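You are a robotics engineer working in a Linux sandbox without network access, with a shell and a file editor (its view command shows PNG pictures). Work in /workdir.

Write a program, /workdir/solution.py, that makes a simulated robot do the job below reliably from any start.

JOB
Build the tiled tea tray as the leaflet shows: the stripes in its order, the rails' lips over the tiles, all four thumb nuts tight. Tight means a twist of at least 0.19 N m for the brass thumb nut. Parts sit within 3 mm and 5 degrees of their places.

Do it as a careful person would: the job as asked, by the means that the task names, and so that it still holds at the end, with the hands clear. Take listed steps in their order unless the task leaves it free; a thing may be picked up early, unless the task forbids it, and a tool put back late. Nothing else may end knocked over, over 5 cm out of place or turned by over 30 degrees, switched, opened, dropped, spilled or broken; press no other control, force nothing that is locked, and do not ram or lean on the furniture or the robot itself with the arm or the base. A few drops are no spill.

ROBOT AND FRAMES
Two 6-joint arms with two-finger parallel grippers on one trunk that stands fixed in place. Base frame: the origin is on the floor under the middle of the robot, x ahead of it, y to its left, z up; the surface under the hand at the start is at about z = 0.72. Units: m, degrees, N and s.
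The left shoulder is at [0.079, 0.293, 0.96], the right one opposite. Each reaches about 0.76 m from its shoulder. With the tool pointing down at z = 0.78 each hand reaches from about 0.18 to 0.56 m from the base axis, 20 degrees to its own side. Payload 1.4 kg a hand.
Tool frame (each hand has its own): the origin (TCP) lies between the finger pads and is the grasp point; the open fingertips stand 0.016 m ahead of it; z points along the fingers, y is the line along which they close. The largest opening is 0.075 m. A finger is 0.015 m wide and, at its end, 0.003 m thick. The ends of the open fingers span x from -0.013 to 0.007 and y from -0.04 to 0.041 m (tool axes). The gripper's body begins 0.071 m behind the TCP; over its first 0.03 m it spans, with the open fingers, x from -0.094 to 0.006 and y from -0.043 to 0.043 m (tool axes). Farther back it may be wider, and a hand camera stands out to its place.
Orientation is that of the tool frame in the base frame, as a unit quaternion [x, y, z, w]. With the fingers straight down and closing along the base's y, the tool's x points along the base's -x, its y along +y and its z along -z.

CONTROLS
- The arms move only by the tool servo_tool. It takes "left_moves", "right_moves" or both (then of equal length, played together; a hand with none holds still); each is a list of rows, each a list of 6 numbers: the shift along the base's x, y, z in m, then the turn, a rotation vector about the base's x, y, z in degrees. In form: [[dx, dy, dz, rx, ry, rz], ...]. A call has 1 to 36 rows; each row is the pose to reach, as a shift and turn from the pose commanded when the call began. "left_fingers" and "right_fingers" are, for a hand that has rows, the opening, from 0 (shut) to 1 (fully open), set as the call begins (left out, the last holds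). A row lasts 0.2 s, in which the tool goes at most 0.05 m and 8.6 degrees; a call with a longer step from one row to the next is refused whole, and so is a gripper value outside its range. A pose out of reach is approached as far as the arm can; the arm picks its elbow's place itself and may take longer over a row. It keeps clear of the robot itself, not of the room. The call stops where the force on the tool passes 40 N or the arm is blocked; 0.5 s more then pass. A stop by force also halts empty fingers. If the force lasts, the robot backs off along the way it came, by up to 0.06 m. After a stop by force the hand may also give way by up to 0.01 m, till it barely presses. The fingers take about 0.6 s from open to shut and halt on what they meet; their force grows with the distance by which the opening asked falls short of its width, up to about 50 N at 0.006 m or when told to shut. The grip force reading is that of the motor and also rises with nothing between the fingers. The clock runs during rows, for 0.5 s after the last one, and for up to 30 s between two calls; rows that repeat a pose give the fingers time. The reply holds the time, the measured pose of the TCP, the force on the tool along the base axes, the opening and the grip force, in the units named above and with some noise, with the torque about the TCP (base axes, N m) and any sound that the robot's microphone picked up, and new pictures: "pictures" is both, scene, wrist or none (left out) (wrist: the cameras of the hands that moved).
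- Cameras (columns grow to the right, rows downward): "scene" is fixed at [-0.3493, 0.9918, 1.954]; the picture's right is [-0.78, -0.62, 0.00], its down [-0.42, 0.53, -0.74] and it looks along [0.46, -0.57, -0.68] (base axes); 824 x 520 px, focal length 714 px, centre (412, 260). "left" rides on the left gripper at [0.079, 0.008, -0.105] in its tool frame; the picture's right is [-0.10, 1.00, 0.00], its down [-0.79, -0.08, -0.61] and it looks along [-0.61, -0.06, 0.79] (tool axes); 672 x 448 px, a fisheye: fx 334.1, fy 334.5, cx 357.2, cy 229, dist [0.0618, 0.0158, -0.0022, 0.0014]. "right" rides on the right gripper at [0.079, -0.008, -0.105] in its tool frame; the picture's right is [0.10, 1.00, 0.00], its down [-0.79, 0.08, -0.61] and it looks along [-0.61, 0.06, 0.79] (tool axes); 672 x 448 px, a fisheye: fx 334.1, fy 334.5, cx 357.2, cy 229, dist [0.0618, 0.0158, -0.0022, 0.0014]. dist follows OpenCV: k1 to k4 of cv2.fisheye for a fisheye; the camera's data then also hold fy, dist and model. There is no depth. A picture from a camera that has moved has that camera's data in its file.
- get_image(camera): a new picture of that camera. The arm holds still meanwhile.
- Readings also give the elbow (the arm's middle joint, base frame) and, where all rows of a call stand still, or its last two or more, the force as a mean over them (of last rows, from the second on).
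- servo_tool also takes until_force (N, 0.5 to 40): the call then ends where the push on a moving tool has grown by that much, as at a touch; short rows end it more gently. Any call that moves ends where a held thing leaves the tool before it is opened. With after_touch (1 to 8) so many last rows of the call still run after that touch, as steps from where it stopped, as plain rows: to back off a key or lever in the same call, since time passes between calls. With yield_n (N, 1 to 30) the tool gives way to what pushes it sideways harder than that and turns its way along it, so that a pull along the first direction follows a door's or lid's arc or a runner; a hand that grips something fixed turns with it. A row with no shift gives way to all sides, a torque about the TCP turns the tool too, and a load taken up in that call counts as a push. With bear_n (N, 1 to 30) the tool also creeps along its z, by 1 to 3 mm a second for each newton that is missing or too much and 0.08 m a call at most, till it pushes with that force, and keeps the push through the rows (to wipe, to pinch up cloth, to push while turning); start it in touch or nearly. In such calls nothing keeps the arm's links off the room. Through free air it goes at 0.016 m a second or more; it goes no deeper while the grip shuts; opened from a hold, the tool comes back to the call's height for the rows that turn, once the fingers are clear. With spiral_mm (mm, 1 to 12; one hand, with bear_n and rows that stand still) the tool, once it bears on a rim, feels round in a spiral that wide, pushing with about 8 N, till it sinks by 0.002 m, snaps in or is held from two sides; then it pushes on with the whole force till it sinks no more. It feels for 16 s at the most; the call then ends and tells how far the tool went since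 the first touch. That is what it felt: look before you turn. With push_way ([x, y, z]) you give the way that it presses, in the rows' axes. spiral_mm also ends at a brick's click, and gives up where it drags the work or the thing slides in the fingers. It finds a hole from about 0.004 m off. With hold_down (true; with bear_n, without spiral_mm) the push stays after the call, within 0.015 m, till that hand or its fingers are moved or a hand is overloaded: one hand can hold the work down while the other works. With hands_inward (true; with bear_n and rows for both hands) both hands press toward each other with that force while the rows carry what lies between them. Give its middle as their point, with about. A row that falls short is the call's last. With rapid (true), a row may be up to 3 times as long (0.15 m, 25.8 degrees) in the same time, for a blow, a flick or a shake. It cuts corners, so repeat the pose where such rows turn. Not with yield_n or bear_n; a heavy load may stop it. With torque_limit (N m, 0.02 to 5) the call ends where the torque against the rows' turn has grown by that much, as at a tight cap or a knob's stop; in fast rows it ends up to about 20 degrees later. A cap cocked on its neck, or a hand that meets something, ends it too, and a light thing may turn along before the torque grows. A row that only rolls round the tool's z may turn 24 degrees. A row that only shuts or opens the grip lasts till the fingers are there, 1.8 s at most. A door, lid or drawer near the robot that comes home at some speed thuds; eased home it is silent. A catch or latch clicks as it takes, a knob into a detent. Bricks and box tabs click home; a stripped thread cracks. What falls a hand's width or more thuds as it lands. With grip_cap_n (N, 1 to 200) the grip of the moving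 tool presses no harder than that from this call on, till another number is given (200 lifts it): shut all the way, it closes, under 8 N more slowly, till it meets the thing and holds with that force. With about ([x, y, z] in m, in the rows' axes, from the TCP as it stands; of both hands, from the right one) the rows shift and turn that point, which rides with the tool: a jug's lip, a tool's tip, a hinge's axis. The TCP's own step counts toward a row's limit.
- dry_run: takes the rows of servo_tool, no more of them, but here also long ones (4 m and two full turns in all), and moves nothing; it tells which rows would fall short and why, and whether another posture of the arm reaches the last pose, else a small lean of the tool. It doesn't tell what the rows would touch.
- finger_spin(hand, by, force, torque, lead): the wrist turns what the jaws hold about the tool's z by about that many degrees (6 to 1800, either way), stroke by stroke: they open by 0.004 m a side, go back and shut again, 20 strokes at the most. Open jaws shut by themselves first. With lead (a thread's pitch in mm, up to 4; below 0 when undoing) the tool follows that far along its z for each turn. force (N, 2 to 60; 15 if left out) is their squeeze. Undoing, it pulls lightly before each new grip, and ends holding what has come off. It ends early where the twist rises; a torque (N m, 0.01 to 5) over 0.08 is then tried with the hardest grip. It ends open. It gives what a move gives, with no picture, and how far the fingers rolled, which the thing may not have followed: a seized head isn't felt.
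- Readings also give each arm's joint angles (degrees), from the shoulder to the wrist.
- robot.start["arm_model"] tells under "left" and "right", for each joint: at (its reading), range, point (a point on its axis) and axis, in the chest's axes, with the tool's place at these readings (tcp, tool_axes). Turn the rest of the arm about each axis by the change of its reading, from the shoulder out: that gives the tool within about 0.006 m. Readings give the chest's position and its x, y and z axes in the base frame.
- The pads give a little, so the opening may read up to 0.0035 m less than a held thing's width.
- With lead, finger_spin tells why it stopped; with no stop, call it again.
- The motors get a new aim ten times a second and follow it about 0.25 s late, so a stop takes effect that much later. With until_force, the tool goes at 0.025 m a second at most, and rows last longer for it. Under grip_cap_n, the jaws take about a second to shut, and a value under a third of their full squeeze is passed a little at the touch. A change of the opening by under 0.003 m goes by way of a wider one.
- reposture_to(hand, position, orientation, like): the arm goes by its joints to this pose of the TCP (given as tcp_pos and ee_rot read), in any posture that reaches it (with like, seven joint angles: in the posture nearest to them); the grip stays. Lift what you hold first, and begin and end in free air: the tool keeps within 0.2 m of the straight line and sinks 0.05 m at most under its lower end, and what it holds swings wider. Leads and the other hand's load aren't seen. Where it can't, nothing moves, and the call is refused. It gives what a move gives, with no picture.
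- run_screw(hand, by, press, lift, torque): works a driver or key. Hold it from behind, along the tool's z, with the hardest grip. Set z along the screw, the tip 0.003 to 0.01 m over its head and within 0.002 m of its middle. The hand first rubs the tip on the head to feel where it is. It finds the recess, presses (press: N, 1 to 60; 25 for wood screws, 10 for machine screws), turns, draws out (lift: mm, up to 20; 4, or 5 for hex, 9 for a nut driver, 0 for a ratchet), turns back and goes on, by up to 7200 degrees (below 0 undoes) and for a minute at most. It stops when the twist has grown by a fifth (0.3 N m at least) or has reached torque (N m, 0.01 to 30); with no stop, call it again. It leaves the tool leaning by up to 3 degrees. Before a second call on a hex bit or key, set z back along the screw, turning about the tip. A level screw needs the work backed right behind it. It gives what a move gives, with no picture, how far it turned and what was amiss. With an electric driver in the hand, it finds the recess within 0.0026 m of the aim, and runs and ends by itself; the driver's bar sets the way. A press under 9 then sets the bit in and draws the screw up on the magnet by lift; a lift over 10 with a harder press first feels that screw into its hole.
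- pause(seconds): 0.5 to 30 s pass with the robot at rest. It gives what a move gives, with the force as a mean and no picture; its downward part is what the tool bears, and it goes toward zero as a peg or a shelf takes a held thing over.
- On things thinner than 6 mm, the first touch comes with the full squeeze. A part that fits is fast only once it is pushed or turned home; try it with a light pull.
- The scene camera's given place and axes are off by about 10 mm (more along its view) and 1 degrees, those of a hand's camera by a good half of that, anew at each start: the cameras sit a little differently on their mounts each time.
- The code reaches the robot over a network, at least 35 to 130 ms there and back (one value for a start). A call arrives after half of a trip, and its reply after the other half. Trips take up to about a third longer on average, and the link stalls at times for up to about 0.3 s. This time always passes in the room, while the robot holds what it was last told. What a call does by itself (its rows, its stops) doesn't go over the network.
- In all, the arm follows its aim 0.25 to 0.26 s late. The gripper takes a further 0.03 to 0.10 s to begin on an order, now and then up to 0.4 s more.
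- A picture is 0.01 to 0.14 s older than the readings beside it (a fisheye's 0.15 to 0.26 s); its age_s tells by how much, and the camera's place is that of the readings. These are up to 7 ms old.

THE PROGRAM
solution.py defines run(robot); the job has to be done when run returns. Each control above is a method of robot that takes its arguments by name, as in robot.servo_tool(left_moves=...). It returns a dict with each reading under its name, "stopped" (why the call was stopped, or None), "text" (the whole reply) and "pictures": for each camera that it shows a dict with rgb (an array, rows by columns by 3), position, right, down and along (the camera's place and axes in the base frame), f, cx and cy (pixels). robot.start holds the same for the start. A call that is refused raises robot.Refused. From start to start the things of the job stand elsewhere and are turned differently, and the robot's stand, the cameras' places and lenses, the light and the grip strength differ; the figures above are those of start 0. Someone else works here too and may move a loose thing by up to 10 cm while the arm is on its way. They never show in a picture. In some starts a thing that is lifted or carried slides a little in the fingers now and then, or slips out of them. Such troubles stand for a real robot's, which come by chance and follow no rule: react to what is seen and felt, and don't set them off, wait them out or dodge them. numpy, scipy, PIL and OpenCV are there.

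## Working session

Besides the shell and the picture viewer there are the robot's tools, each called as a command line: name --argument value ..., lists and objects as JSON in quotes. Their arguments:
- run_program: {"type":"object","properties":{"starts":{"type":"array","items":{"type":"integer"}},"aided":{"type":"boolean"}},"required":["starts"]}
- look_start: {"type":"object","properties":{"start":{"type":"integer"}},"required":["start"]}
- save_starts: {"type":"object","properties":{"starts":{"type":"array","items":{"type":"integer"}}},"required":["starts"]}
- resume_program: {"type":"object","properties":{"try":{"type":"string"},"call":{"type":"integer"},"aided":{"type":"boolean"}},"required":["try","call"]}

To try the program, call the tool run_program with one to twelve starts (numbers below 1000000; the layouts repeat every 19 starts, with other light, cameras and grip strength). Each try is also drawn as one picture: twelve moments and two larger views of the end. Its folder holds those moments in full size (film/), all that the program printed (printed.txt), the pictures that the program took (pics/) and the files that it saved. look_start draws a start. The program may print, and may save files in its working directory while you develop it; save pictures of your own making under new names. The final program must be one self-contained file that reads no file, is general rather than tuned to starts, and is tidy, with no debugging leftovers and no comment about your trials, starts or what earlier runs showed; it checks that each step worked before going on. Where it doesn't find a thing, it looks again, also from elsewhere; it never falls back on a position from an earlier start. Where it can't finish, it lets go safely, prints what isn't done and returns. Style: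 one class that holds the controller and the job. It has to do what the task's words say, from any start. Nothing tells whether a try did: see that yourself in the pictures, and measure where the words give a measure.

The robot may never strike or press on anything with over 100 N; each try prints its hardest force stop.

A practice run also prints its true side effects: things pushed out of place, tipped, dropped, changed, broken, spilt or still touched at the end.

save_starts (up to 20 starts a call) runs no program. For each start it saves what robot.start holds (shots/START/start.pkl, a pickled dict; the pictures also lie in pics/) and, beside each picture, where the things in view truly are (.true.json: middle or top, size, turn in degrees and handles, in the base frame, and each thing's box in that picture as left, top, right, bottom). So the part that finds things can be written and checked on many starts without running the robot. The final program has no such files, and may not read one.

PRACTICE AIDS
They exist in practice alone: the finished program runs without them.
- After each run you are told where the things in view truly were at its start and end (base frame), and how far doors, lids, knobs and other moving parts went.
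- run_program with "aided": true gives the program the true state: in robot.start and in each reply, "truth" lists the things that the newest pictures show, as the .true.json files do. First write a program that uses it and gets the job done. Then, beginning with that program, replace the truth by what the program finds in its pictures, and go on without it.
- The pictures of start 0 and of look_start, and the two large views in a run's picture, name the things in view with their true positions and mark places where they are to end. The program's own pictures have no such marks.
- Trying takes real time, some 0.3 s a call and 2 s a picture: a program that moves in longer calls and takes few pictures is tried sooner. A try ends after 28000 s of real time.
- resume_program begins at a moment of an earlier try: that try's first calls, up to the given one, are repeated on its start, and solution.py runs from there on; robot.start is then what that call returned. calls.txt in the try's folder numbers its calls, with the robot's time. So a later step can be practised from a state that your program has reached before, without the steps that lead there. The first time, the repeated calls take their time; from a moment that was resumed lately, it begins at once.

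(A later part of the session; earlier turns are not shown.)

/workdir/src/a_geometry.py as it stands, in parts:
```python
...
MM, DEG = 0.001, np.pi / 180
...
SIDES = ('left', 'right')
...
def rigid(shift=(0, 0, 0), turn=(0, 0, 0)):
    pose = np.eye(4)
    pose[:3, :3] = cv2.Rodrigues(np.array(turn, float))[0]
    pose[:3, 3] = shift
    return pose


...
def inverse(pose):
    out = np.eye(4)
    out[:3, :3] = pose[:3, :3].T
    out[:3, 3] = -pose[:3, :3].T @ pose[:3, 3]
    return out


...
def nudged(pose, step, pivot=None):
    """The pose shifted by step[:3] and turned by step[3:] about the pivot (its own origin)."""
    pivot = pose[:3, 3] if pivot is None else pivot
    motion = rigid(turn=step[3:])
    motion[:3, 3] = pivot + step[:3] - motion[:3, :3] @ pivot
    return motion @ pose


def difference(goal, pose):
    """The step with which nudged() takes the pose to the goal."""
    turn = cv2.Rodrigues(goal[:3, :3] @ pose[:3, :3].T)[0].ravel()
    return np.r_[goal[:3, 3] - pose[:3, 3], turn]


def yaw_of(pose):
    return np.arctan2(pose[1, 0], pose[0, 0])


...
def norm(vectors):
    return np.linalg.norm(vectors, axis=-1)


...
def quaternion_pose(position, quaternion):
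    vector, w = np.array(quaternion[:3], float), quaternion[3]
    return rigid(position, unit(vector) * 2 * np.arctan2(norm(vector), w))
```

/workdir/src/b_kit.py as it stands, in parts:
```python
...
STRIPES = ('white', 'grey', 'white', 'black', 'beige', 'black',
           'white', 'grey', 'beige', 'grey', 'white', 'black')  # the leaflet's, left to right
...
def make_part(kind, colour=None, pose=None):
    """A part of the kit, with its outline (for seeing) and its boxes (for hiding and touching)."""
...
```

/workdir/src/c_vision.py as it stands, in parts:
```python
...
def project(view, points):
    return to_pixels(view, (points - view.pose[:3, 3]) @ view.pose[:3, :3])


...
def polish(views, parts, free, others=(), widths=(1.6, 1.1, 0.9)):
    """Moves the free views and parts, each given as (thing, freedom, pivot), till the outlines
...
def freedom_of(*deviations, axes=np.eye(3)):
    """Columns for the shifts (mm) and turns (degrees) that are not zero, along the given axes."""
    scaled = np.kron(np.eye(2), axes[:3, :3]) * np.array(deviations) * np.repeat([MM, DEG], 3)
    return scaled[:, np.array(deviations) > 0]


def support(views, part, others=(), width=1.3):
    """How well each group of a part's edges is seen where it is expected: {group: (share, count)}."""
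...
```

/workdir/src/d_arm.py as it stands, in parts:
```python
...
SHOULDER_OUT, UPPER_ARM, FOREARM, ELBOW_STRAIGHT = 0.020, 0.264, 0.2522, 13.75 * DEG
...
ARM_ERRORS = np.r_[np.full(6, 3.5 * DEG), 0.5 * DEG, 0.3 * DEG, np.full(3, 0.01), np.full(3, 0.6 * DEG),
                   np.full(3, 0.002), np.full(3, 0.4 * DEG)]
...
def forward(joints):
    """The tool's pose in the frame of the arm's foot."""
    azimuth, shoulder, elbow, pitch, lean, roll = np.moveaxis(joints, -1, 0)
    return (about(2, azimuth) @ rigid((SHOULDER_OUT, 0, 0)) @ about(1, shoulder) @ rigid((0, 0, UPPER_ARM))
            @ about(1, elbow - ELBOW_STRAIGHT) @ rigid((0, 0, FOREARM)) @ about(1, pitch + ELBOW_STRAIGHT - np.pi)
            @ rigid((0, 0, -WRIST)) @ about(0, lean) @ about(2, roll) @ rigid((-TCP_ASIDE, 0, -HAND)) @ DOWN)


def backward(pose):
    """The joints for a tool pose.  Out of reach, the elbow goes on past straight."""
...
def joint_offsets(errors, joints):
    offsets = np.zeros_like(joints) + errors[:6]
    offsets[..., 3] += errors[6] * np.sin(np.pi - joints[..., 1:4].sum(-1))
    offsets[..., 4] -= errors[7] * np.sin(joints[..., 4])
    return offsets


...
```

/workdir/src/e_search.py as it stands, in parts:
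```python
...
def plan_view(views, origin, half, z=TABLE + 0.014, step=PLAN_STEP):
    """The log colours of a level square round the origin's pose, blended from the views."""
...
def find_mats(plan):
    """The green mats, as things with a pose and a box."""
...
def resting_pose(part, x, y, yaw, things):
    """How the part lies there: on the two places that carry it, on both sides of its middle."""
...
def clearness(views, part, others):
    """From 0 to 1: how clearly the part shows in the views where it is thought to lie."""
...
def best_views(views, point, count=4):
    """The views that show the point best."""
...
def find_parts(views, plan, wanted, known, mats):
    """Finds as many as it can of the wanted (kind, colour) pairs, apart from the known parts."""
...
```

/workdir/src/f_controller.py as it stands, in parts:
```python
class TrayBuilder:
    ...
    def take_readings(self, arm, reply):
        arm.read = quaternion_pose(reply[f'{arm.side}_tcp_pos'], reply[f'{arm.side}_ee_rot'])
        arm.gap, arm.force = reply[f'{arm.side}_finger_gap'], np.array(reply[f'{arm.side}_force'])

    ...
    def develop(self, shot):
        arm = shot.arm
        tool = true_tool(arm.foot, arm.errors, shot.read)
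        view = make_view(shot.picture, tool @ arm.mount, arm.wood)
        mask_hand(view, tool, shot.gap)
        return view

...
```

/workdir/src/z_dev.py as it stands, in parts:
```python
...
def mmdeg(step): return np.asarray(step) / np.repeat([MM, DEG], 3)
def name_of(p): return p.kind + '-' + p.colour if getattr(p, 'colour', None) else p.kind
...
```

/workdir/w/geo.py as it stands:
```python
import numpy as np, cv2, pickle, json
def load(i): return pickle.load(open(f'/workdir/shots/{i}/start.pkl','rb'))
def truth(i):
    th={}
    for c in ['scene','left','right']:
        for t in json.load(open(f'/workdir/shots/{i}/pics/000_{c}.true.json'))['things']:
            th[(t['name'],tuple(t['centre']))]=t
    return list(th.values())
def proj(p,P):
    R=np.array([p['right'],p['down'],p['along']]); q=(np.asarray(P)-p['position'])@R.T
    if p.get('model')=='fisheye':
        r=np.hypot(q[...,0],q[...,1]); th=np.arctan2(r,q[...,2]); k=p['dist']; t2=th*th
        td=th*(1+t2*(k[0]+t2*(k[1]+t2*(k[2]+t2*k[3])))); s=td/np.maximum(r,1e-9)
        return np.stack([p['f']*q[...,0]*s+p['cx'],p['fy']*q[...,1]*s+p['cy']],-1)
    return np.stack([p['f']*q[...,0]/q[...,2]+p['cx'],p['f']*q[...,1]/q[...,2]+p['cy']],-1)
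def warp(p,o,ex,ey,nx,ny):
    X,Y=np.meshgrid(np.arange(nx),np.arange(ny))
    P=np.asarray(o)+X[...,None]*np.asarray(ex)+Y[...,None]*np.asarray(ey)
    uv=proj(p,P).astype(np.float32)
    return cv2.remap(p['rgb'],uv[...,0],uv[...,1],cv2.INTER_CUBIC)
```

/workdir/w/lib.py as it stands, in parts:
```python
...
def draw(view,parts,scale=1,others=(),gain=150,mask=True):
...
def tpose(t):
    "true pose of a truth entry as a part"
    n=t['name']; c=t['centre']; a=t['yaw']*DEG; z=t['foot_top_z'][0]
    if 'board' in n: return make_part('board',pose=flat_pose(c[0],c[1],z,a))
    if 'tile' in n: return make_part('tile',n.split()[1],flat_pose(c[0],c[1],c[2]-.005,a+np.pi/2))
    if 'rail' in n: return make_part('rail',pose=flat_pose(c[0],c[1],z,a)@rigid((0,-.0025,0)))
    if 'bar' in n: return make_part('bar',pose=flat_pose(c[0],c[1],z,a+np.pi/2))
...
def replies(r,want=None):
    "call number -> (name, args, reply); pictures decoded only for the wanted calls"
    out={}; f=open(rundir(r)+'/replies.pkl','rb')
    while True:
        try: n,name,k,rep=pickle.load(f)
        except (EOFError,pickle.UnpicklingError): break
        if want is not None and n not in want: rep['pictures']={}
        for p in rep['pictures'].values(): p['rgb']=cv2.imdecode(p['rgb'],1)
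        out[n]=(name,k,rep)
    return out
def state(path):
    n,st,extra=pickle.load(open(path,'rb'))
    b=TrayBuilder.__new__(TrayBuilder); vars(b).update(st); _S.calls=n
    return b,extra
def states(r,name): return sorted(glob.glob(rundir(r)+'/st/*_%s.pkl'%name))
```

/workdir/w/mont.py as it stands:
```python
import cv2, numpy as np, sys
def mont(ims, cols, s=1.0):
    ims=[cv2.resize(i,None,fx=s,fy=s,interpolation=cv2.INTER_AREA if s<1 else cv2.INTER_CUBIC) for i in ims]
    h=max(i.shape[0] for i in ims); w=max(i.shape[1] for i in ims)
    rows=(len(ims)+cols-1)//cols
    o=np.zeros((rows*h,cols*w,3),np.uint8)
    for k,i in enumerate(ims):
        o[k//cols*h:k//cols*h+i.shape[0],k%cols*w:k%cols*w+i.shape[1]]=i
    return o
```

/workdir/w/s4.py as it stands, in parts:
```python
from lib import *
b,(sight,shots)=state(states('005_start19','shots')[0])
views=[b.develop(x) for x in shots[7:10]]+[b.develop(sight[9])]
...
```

View /workdir/w/a.png

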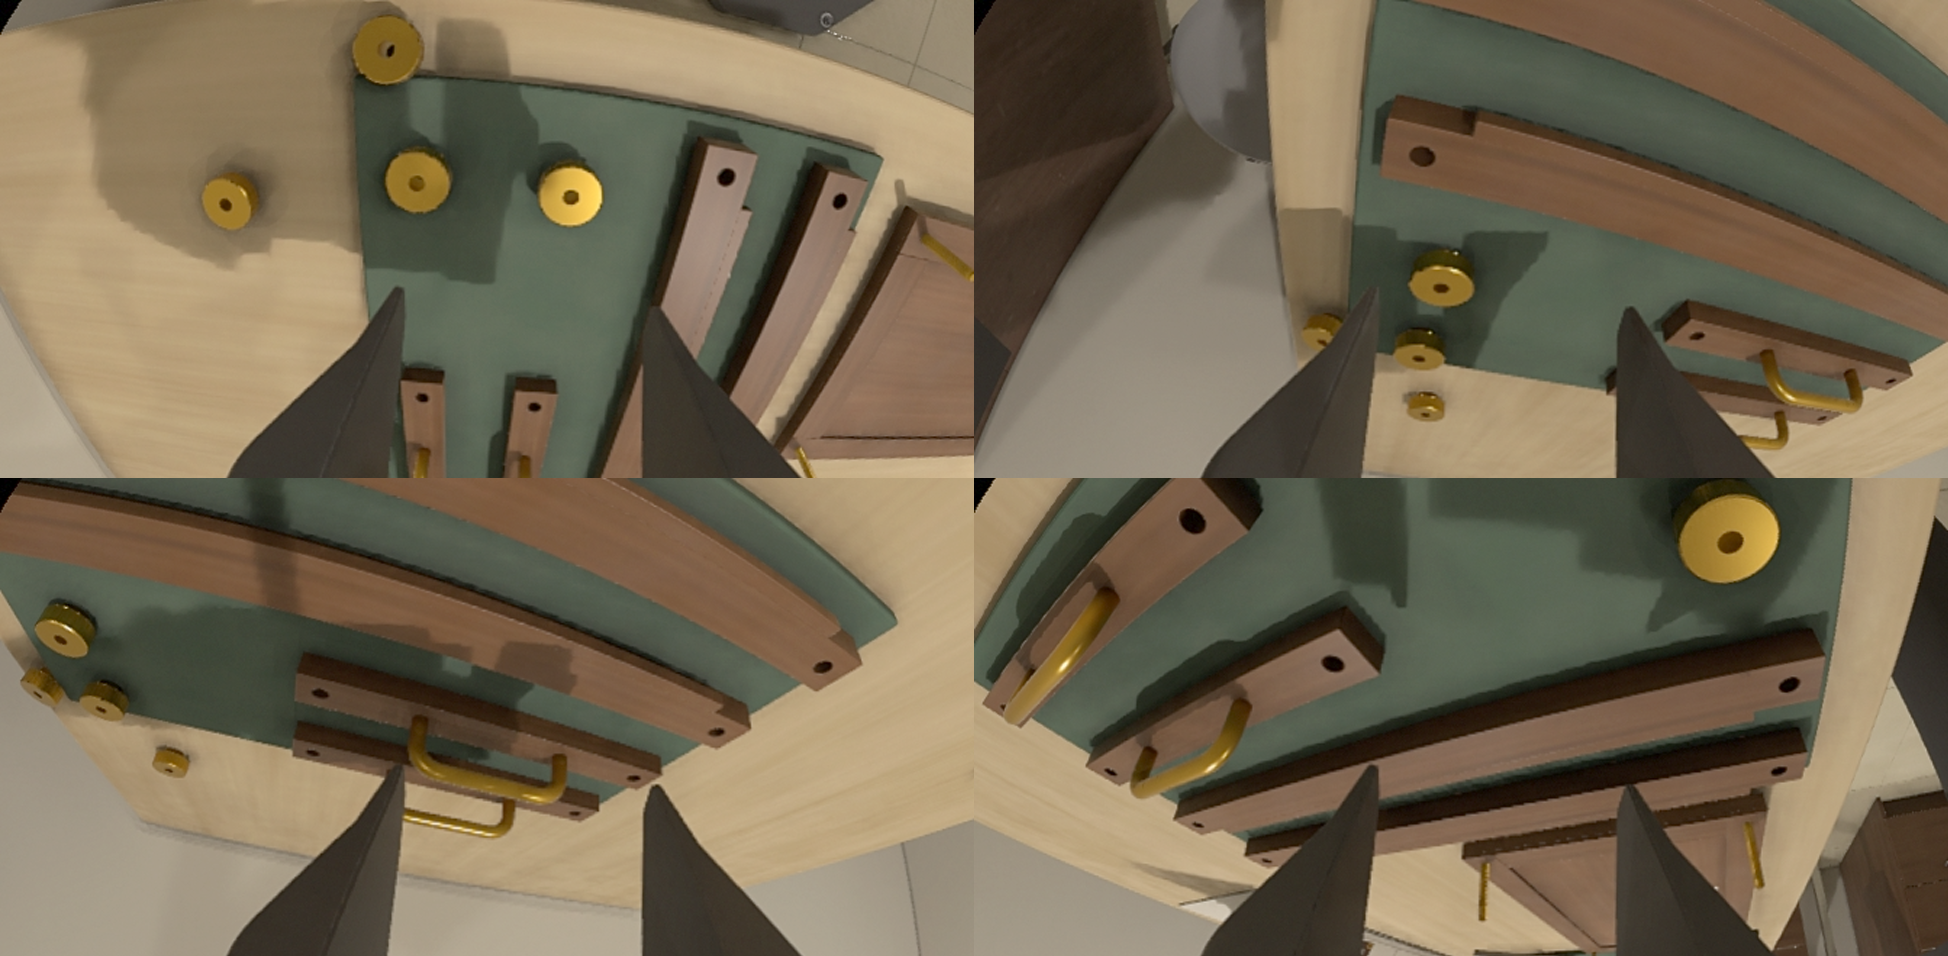

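```bash
cd /workdir; cat > w/s7.py <<'E'
from lib import *
KIT=[('tile',c) for c in STRIPES]+[('rail',None)]*2+[('bar',None)]*2+[('nut',None)]*4
out={}
for s in (19,24,31,36):
    b,(sight,shots)=state(states('005_start%d'%s,'shots')[0])
    views=[b.develop(x) for x in sight+shots]
    plan=plan_view(views,b.board.pose@rigid((0,.10,0)),(.64,.30))
    mats=find_mats(plan)
    parts=find_parts(views,plan,KIT,[b.board],mats)
    t0=time.time()
    strips=[p for p in parts if p.kind!='nut']
    for p in strips: p.pose=resting_pose(p,*p.pose[:2,3],yaw_of(p.pose),mats)
    free=[(v,freedom_of(3,3,3,.6,.6,.6),v.pose[:3,3].copy()) for v in views]+[(p,freedom_of(5,5,.3,.2,.2,2,axes=p.pose),p.pose[:3,3].copy()) for p in strips]
    old=[v.pose for v in views]
    polish(views,[b.board]+strips,free,widths=(3,3,2,1.5,1.1))
    print(s,time.time()-t0)
    print(np.array([mmdeg(difference(v.pose,o)) for v,o in zip(views,old)])[14:].round(1))
    T=[tpose(t) for t in truth(s%19)]; tb=[t for t in T if t.kind=='board'][0]; M=b.board.pose@inverse(tb.pose)
    for p in strips:
        t=min(T,key=lambda t:norm((M@t.pose)[:3,3]-p.pose[:3,3])); d=mmdeg(difference(M@t.pose,p.pose))
        print(name_of(p)[-5:],d[:2].round(1),'%.2f'%clearness(best_views(views,p.pose[:3,3]),p,[b.board]),end='; ')
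    print()
    out[s]=(b,views,parts,mats)
pickle.dump(out,open('w/sv.pkl','wb'))
E
python w/s7.py
```

```text
19 3.7318732738494873
[[ 0.3  0.4 -2.1  0.1  0.2  0.2]
 [-3.2 -0.7 -3.4  0.7 -0.1 -0.3]
 [-0.8  0.7 -1.6  0.8  0.2 -0.1]
 [-2.1  4.7 -2.7  0.5 -0.3 -0.2]
 [-1.3  1.8 -1.7  0.6 -0.3 -0.2]
 [-1.3 -0.9  0.9  0.   0.1 -0.2]
 [-2.9  1.1  1.5 -0.1 -0.   0.2]
 [-2.5 -1.9  3.1 -0.2  0.3 -0. ]
 [-3.2 -1.2  1.3 -0.1 -0.2  0.3]
 [-2.4 -2.1  1.6 -0.1 -0.1 -0. ]]
rail [0.4 0.2] 0.81; rail [0.3 0.4] 0.80; white [0.6 0.3] 0.94; -grey [-0.2  0.4] 0.91; white [0.6 0.3] 0.94; beige [0.7 0.4] 0.88; white [ 0.4 -0.7] 0.90; white [ 0.2 -0.4] 0.91; black [0.3 0.4] 0.69; black [ 0.1 -0.5] 0.74; -grey [ 0.2 -0.8] 0.82; bar [-0.1 62.4] 0.74; black [ 0.6 -0.7] 0.72; -grey [-1.2 -0.2] 0.49; 
24 4.702348232269287
[[-1.9 -0.4 -1.   0.4 -0.   0.1]
 [-2.7 -0.6 -0.6  0.2  0.2 -0.4]
 [-2.7  1.3 -1.6  0.7 -0.1 -0.1]
 [-3.8  5.6 -1.1  0.1 -0.2 -0.6]
 [-1.9  4.5 -4.3 -0.  -0.6 -0.2]
 [-1.  -2.6 -0.1 -0.1  0.2 -0.1]
 [ 0.2 -1.7 -2.2 -0.4 -0.   0.3]
 [ 1.4 -2.6 -1.6 -0.7 -0.2 -0. ]
 [ 3.5 -1.  -1.2 -0.6  0.   0.1]
 [ 3.3 -0.9  0.5 -0.5  0.   0.1]]
rail [-0.8  0. ] 0.82; rail [-0.8  0.5] 0.81; white [3.3 0.8] 0.90; -grey [2.8 0.9] 0.91; white [1.6 0.8] 0.93; -grey [ 1.7 -0.8] 0.86; bar [-0.2 61.6] 0.79; black [ 0.4 -1.4] 0.83; white [ 2.2 -0.8] 0.91; black [2.4 1. ] 0.72; beige [2.5 0.9] 0.87; white [ 3.3 -0.9] 0.86; -grey [ 2.7 -1.2] 0.84; black [3.1 0.3] 0.74; bar [-1.2 -0.6] 0.81; 
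31 5.403086185455322
[[-0.7  0.2 -0.1  0.4  0.2  0.2]
 [-1.3 -0.5 -2.1  0.5  0.1 -0.1]
 [-5.  -0.2 -9.5  0.7 -1.4  0.3]
 [-2.6  1.3 -1.7  0.4 -0.4 -0.1]
 [-1.5  0.9 -2.1  0.5 -0.3  0.2]
 [-0.5 -2.4  0.2 -0.   0.  -0.1]
 [ 0.5 -1.1 -0.  -0.2 -0.1  0.1]
 [ 3.9 -1.5  1.6 -0.4  0.1 -0.2]
 [ 6.6 -2.1  7.8  0.6  0.8 -0.5]
 [ 4.1 -5.4  0.8  1.   0.2 -0.3]]
rail [0.1 0.6] 0.81; rail [ 0.2 -4.7] 0.55; black [-0.5 -0.5] 0.88; -grey [ 0.2 -0.4] 0.73; white [ 0.2 -0.8] 0.91; -grey [-0.  -0.3] 0.83; white [ 0.2 -1. ] 0.90; white [ 0.3 -1.4] 0.91; -grey [ 0.2 -0.8] 0.81; white [ 0.3 -0.5] 0.73; black [ 0.8 -0.7] 0.81; black [ 0.1 -0.5] 0.87; bar [-0.3  0.1] 0.79; beige [ 0.6 -0.7] 0.87; beige [ 0.2 -0.9] 0.70; 
36 5.901294469833374
[[ -2.3   0.1  -0.7   0.3   0.2   0.1]
 [ -5.7   0.1  -4.3   0.5   0.3  -0.2]
 [ -6.1   2.2 -10.7   0.4  -1.4  -0.2]
 [ -2.3   3.2  -2.7   0.6  -0.   -0. ]
 [ -2.2   2.2  -2.4   0.4  -0.2  -0.1]
 [ -1.3  -0.6   1.7  -0.    0.1  -0.1]
 [ -3.1   1.    1.4  -0.1  -0.    0.1]
 [ -2.8  -0.7   3.1  -0.4   0.1  -0. ]
 [ -4.4  -1.    1.7  -0.2  -0.3   0.4]
 [ -3.   -1.2   1.5  -0.3  -0.2  -0. ]]
rail [-1.6 -0.6] 0.83; rail [-1.1 -0.6] 0.80; black [ 1.5 -2. ] 0.88; white [ 2.5 -0.9] 0.95; -grey [ 3.2 -1. ] 0.90; beige [ 3.6 -1.1] 0.90; white [ 4.1 -1.3] 0.93; white [ 2.5 -2.3] 0.94; -grey [ 2.5 -3.6] 0.75; white [ 3.5 -2.7] 0.91; black [ 4.2 -1.6] 0.76; -grey [ 2.  -2.7] 0.78; black [ 3.  -0.9] 0.72; bar [-2.3 -1.1] 0.79; beige [ 2.9 -2.4] 0.71; 
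```

```bash
cd /workdir; cat > w/s8.py <<'E'
from lib import *
import lib
D=pickle.load(open('w/sv.pkl','rb'))
def score(name,kind,vals,fixed={}):
    res=[]
    for val in vals:
        setattr(lib,name,val); tot=[]
        for s,(b,views,parts,mats) in D.items():
            for p in parts:
                if p.kind!=kind: continue
                q=make_part(kind); q.pose=resting_pose(q,*p.pose[:2,3],yaw_of(p.pose),mats)
                near=best_views(views,q.pose[:3,3],5)
                polish(near,[q],[(q,freedom_of(3,3,0,0,0,0 if kind=='nut' else 1),q.pose[:3,3].copy())],widths=(3,2,1.2,1))
                g=support(near,q,width=.8); tot.append([g.get(k,(0,0))[0] for k in range(3)])
        res.append(np.mean(tot,0)); print(name,val,res[-1])
lib.NUT_HEIGHT=.016
score('NUT_RADIUS','nut',[.011,.012,.0125,.013,.014]); lib.NUT_RADIUS=.012
score('NUT_HEIGHT','nut',[.010,.012,.014,.015,.016,.017,.018,.02])
score('BAR_HEIGHT','bar',[.008,.010,.011,.012,.013,.014])
score('HOLE_RADIUS','rail',[.0025,.003,.0035,.004])
E
python w/s8.py; cat > w/s9.py <<'E'
from lib import *
from scipy.optimize import least_squares
D=pickle.load(open('w/sv.pkl','rb'))
def offs(e,j,mode):
    o=joint_offsets(e[:20],j)
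    s,el,p=j[1],j[2],j[3]
    hand=np.sin(np.pi-s-el-p); fore=np.sin(s+el-ELBOW_STRAIGHT)
    if mode>=1:
        o[1]+=e[20]*(np.sin(s)+.6*fore+.15*hand-1); o[2]+=e[21]*(fore+.25*hand-1)
    if mode>=2:
        o+=e[22:28]*(j-np.array([0,.7,1.3,1.1,0,0]))
    return o
for s,(b,views,parts,mats) in D.items():
    _,(sight,shots)=state(states('005_start%d'%s,'shots')[0])
    for side in SIDES:
        data=[(x,v) for x,v in zip(sight+shots,views) if x.arm.side==side]; arm=b.arms[side]
        for mode in (0,1,2):
            sp=np.r_[ARM_ERRORS,2*DEG,2*DEG,np.full(6,.01)]
            def mis(e):
                out=[]
                for x,v in data:
                    j=backward(inverse(arm.foot)@x.read)
                    T=arm.foot@rigid(e[8:11],e[11:14])@forward(j+offs(e,j,mode))@rigid(e[14:17],e[17:20])
                    tv=v.pose@inverse(arm.mount)
                    out.append(mmdeg(difference(tv,T)))
                return np.array(out)
            r=least_squares(lambda z:np.r_[(mis(z*sp)/np.repeat([.6,.2],3)).ravel(),z],np.r_[arm.errors,np.zeros(8)]/sp)
            m=mis(r.x*sp); print(s,side,mode,np.sqrt((m**2).mean(0)),'cost %.0f'%r.cost,(r.x*sp/DEG)[[6,7,20,21]],(r.x*sp)[22:]*100 if mode==2 else '')
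E
python w/s9.py
```

```text
NUT_RADIUS 0.011 [0.11 0.16 0.  ]
NUT_RADIUS 0.012 [0.12 0.17 0.  ]
NUT_RADIUS 0.0125 [0.12 0.17 0.  ]
NUT_RADIUS 0.013 [0.11 0.17 0.  ]
NUT_RADIUS 0.014 [0.09 0.16 0.  ]
NUT_HEIGHT 0.01 [0.4  0.34 0.  ]
NUT_HEIGHT 0.012 [0.32 0.31 0.  ]
NUT_HEIGHT 0.014 [0.21 0.26 0.  ]
NUT_HEIGHT 0.015 [0.16 0.22 0.  ]
NUT_HEIGHT 0.016 [0.12 0.17 0.  ]
NUT_HEIGHT 0.017 [0.11 0.14 0.  ]
NUT_HEIGHT 0.018 [0.09 0.11 0.  ]
NUT_HEIGHT 0.02 [0.09 0.1  0.  ]
BAR_HEIGHT 0.008 [0.49 0.64 0.45]
BAR_HEIGHT 0.01 [0.74 0.74 0.72]
BAR_HEIGHT 0.011 [0.67 0.67 0.69]
BAR_HEIGHT 0.012 [0.52 0.57 0.55]
BAR_HEIGHT 0.013 [0.39 0.44 0.41]
BAR_HEIGHT 0.014 [0.32 0.32 0.31]
HOLE_RADIUS 0.0025 [0.51 0.63 0.47]
HOLE_RADIUS 0.003 [0.51 0.62 0.54]
HOLE_RADIUS 0.0035 [0.51 0.62 0.54]
HOLE_RADIUS 0.004 [0.51 0.63 0.45]
19 left 0 [0.51 0.8  0.31 0.09 0.14 0.13] cost 25 [0.25 0.06 0.   0.  ] 
19 left 1 [0.47 0.78 0.26 0.08 0.13 0.13] cost 23 [0.28 0.06 0.25 0.47] 
19 left 2 [0.46 0.78 0.26 0.08 0.12 0.13] cost 22 [0.1  0.02 0.41 0.38] [-0.02 -0.09 -0.01 -0.47 -0.16 -0.07]
19 right 0 [0.66 0.87 0.78 0.13 0.19 0.16] cost 43 [0.24 0.15 0.   0.  ] 
19 right 1 [0.55 0.73 0.55 0.08 0.15 0.16] cost 29 [0.44 0.16 0.63 0.66] 
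19 right 2 [0.55 0.69 0.55 0.07 0.13 0.14] cost 27 [0.2  0.06 0.83 0.37] [ 0.22 -0.11 -0.22 -1.   -0.44 -0.05]
24 left 0 [0.49 0.75 0.44 0.07 0.11 0.1 ] cost 24 [0.23 0.08 0.   0.  ] 
24 left 1 [0.41 0.66 0.26 0.06 0.13 0.1 ] cost 20 [0.4  0.09 0.43 0.09] 
24 left 2 [0.38 0.65 0.23 0.05 0.1  0.12] cost 18 [0.16 0.04 0.46 0.3 ] [-0.21 -0.14 -0.07 -0.57 -0.29 -0.06]
24 right 0 [0.61 1.28 0.88 0.16 0.21 0.22] cost 67 [0.36 0.1  0.   0.  ] 
24 right 1 [0.68 1.11 0.82 0.19 0.12 0.22] cost 56 [0.31 0.12 0.58 1.02] 
24 right 2 [0.69 0.99 0.83 0.19 0.12 0.19] cost 51 [ 0.24  0.05 -0.04  0.04] [ 0.34  0.06 -1.06 -0.97 -0.33 -0.03]
31 left 0 [0.74 1.33 1.32 0.35 0.31 0.19] cost 107 [ 0.13 -0.09  0.    0.  ] 
31 left 1 [0.66 1.23 1.24 0.34 0.36 0.19] cost 103 [ 0.27 -0.08  0.34  0.76] 
31 left 2 [0.57 1.23 1.23 0.34 0.3  0.13] cost 92 [-0.05 -0.03 -0.58  0.58] [-0.62  0.39 -0.62 -0.85  0.2   0.02]
31 right 0 [0.5  0.69 1.65 0.13 0.47 0.14] cost 99 [0.34 0.13 0.   0.  ] 
31 right 1 [0.35 0.55 1.62 0.13 0.44 0.14] cost 89 [0.25 0.18 0.32 3.24] 
31 right 2 [0.29 0.51 1.52 0.15 0.44 0.14] cost 85 [0.49 0.07 0.86 2.2 ] [-0.18 -1.56 -0.53 -0.03 -0.47 -0.1 ]
36 left 0 [0.52 0.71 0.42 0.09 0.14 0.13] cost 26 [0.31 0.06 0.   0.  ] 
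36 left 1 [0.5  0.7  0.39 0.08 0.11 0.13] cost 24 [0.37 0.06 0.29 0.4 ] 
36 left 2 [0.48 0.7  0.36 0.08 0.11 0.13] cost 23 [0.29 0.03 0.7  0.62] [-0.01 -0.08  0.37 -0.04 -0.18 -0.03]
36 right 0 [0.74 1.16 1.69 0.17 0.54 0.13] cost 135 [0.66 0.26 0.   0.  ] 
36 right 1 [0.62 0.85 1.45 0.13 0.55 0.13] cost 110 [0.73 0.28 0.82 2.71] 
36 right 2 [0.55 0.81 1.36 0.13 0.53 0.17] cost 103 [0.38 0.12 1.56 2.29] [-0.34 -1.35 -0.3  -1.08 -0.8  -0.06]
```

```bash
cd /workdir; python - <<'E'
s=open('w/s8.py').read()
s=s[:s.index('lib.NUT_HEIGHT=.016')]+'''
for h in (.007,.008,.009,.010):
    lib.NUT_HEIGHT=h; print('h',h)
    score('NUT_RADIUS','nut',[.012,.013,.014])
'''
open('w/s8.py','w').write(s)
E
python w/s8.py; cat > w/s10.py <<'E'
from lib import *
import lib
D=pickle.load(open('w/sv.pkl','rb'))
lib.NUT_RADIUS=.013; lib.NUT_HEIGHT=.009
ims=[]
for s in (19,24):
  b,views,parts,mats=D[s]
  for p in [p for p in parts if p.kind=='nut'][:3]:
    q=make_part('nut'); q.pose=resting_pose(q,*p.pose[:2,3],0,mats)
    near=best_views(views,q.pose[:3,3],6)
    polish(near,[q],[(q,freedom_of(3,3,3,0,0,0),q.pose[:3,3].copy())],widths=(3,2,1.2,1))
    print(q.pose[:3,3]*1000)
    for v in near:
        u=(project(v,q.pose[:3,3]+(0,0,.005))*5).astype(int); im=np.pad(draw(v,[q],5,gain=200),((130,130),(130,130),(0,0)))
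        ims.append(im[u[1]:u[1]+260,u[0]:u[0]+260])
cv2.imwrite('w/a.png',mont(ims[:24],6))
E
python w/s10.py
```

```text
h 0.007
NUT_RADIUS 0.012 [0.33 0.32 0.  ]
NUT_RADIUS 0.013 [0.36 0.31 0.  ]
NUT_RADIUS 0.014 [0.32 0.28 0.  ]
h 0.008
NUT_RADIUS 0.012 [0.37 0.33 0.  ]
NUT_RADIUS 0.013 [0.4  0.33 0.  ]
NUT_RADIUS 0.014 [0.34 0.29 0.  ]
h 0.009
NUT_RADIUS 0.012 [0.4  0.35 0.  ]
NUT_RADIUS 0.013 [0.43 0.33 0.  ]
NUT_RADIUS 0.014 [0.36 0.3  0.  ]
h 0.01
NUT_RADIUS 0.012 [0.4  0.34 0.  ]
NUT_RADIUS 0.013 [0.43 0.33 0.  ]
NUT_RADIUS 0.014 [0.34 0.29 0.  ]
[ 342.97 -404.08  730.76]
[ 345.93 -477.75  725.37]
[ 362.24 -571.97  717.84]
[ 449.61 -433.92  722.51]
[ 457.83 -257.73  731.42]
[ 383.2  -422.33  722.12]
```

View /workdir/w/a.png

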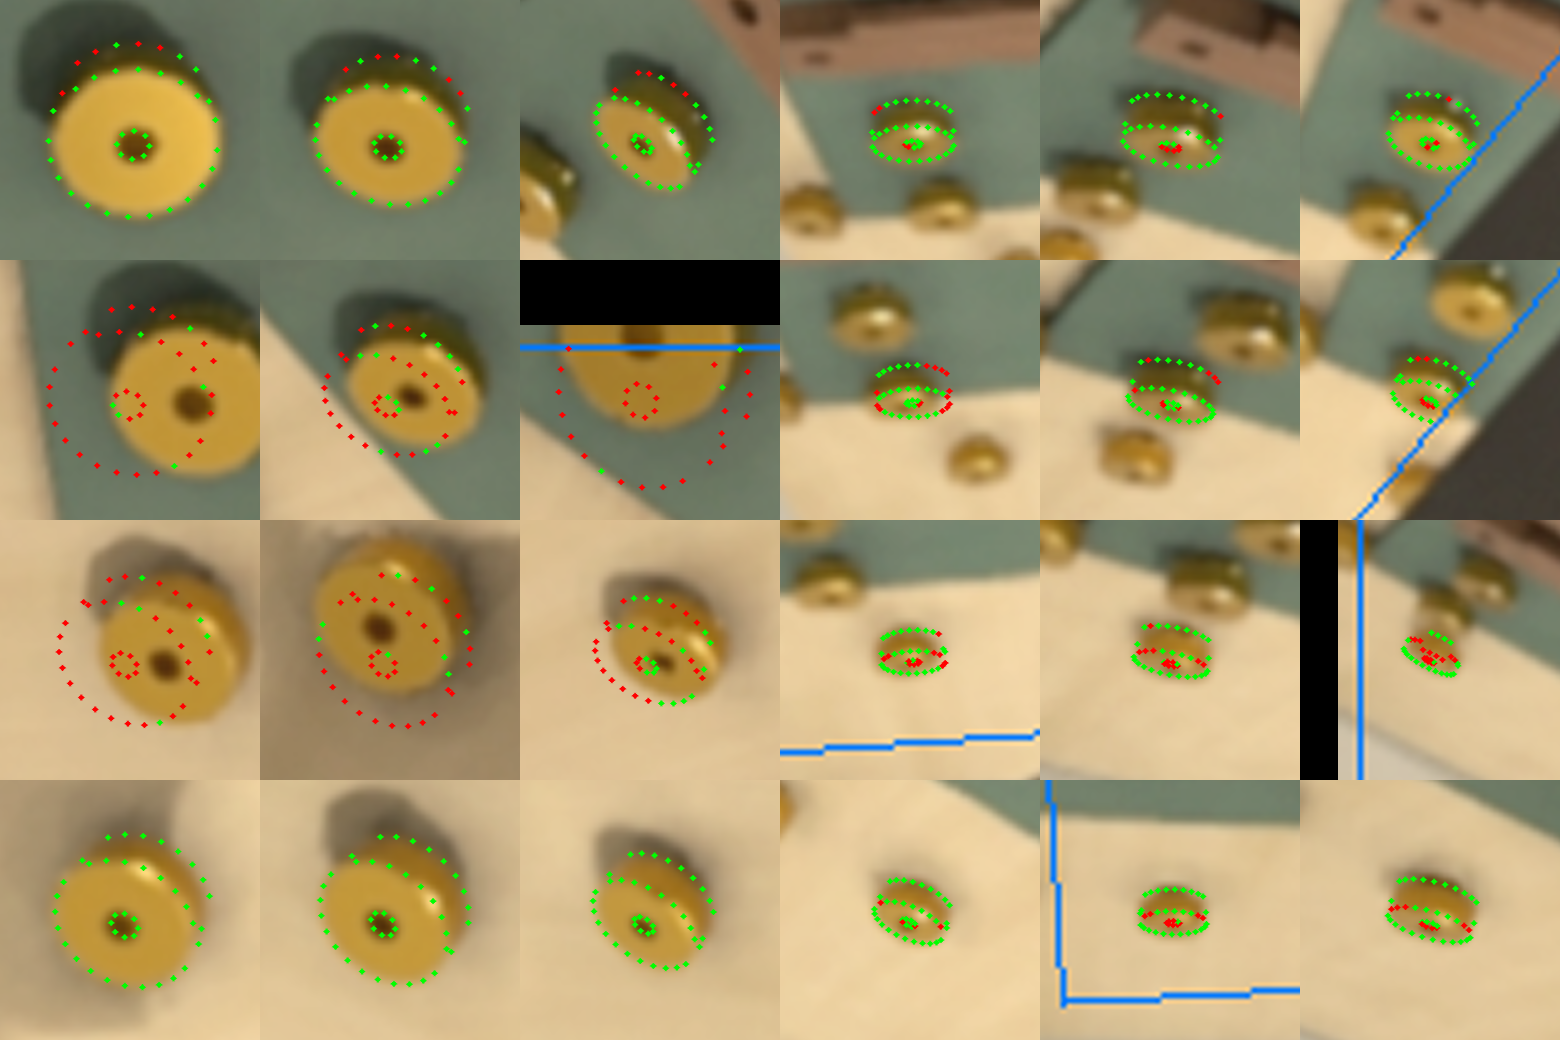

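```bash
cd /workdir; cat > w/s11.py <<'E'
from lib import *
for s in (19,24,31,34):
    R=replies('005_start%d'%s,())
    cmd={h:quaternion_pose(R[0][2][h+'_tcp_pos'],R[0][2][h+'_ee_rot']) for h in SIDES}
    rows={h:[] for h in SIDES}
    for n in sorted(R)[1:]:
        _,k,rep=R[n]; h=[h for h in SIDES if h+'_moves' in k][0]
        foot=rigid((.06,.3 if h=='left' else -.3,.96))
        P=[nudged(cmd[h],np.array(r)*np.repeat([1,DEG],3)) for r in k[h+'_moves']]; J=backward(inverse(foot)@np.array([cmd[h]]+P)); cmd[h]=P[-1]
        d=np.diff(J,axis=0); last=np.array([([x for x in d[:,j] if abs(x)>.2*DEG] or [0])[-1] for j in range(6)])
        read=backward(inverse(foot)@quaternion_pose(rep[h+'_tcp_pos'],rep[h+'_ee_rot']))
        rows[h].append(np.r_[(read-J[-1])/DEG,np.sign(last)])
    for h in SIDES:
        A=np.array(rows[h]); out=[]
        for j in range(6):
            X=np.c_[np.ones(len(A)),A[:,6+j]]; c=np.linalg.lstsq(X,A[:,j],rcond=None)[0]; out.append('%5.2f %5.2f ±%.2f'%(*c,(A[:,j]-X@c).std()))
        print(s,h[0],' | '.join(out))
print(R[5][2]['right_tcp_pos'],R[5][2]['right_ee_rot'],R[5][2]['right_joint angles'],R[5][2]['pictures'])
R=replies('005_start19',(5,)); p=R[5][2]['pictures']['right']; print({k:v for k,v in p.items() if k!='rgb'})
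E
python w/s11.py
```

```text
19 l -0.12  0.08 ±0.10 |  0.01 -0.03 ±0.38 | -0.16  0.15 ±0.64 |  0.12 -0.01 ±0.32 |  0.10 -0.18 ±0.13 |  0.02 -0.11 ±0.15
19 r  0.04 -0.01 ±0.13 | -0.04 -0.06 ±0.33 |  0.02 -0.05 ±0.57 |  0.03 -0.10 ±0.42 | -0.03 -0.20 ±0.15 | -0.03 -0.14 ±0.16
24 l  0.02 -0.06 ±0.10 | -0.10 -0.03 ±0.12 |  0.08 -0.07 ±0.20 |  0.01 -0.05 ±0.21 | -0.07 -0.18 ±0.16 | -0.06 -0.22 ±0.19
24 r -0.00 -0.05 ±0.09 | -0.04 -0.15 ±0.29 |  0.09 -0.05 ±0.54 | -0.09 -0.03 ±0.34 | -0.01 -0.21 ±0.13 |  0.02 -0.23 ±0.19
31 l -0.02 -0.01 ±0.20 |  0.04 -0.26 ±0.19 | -0.07 -0.36 ±0.38 |  0.02 -0.17 ±0.33 | -0.07 -0.20 ±0.14 | -0.00 -0.25 ±0.21
31 r  0.02  0.01 ±0.13 |  0.02 -0.27 ±0.28 |  0.12 -0.29 ±0.58 | -0.02 -0.24 ±0.36 |  0.05 -0.19 ±0.09 | -0.08 -0.20 ±0.20
34 l  0.03 -0.02 ±0.19 |  0.01 -0.01 ±0.42 |  0.04  0.07 ±0.74 | -0.11  0.05 ±0.31 | -0.03 -0.17 ±0.14 | -0.08 -0.16 ±0.27
34 r  0.03  0.03 ±0.12 | -0.18 -0.26 ±0.46 |  0.35 -0.28 ±0.81 | -0.15 -0.36 ±0.39 | -0.04 -0.10 ±0.15 | -0.02 -0.08 ±0.24
[0.3305, -0.0397, 0.8772] [-0.139, 0.951, 0.038, 0.272] [48.0, 11.1, 0.0, 119.0, 22.0, 106.2, 27.4] {}
{'position': array([ 0.18, -0.12,  0.92]), 'right': array([-0.33,  0.94, -0.06]), 'down': array([0.31, 0.17, 0.94]), 'along': array([ 0.89,  0.29, -0.35]), 'f': 334.1, 'cx': 357.2, 'cy': 229.0, 'fy': 334.5, 'dist': array([ 0.06,  0.02, -0.  ,  0.  ]), 'model': 'fisheye', 'age_s': 0.2}
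```

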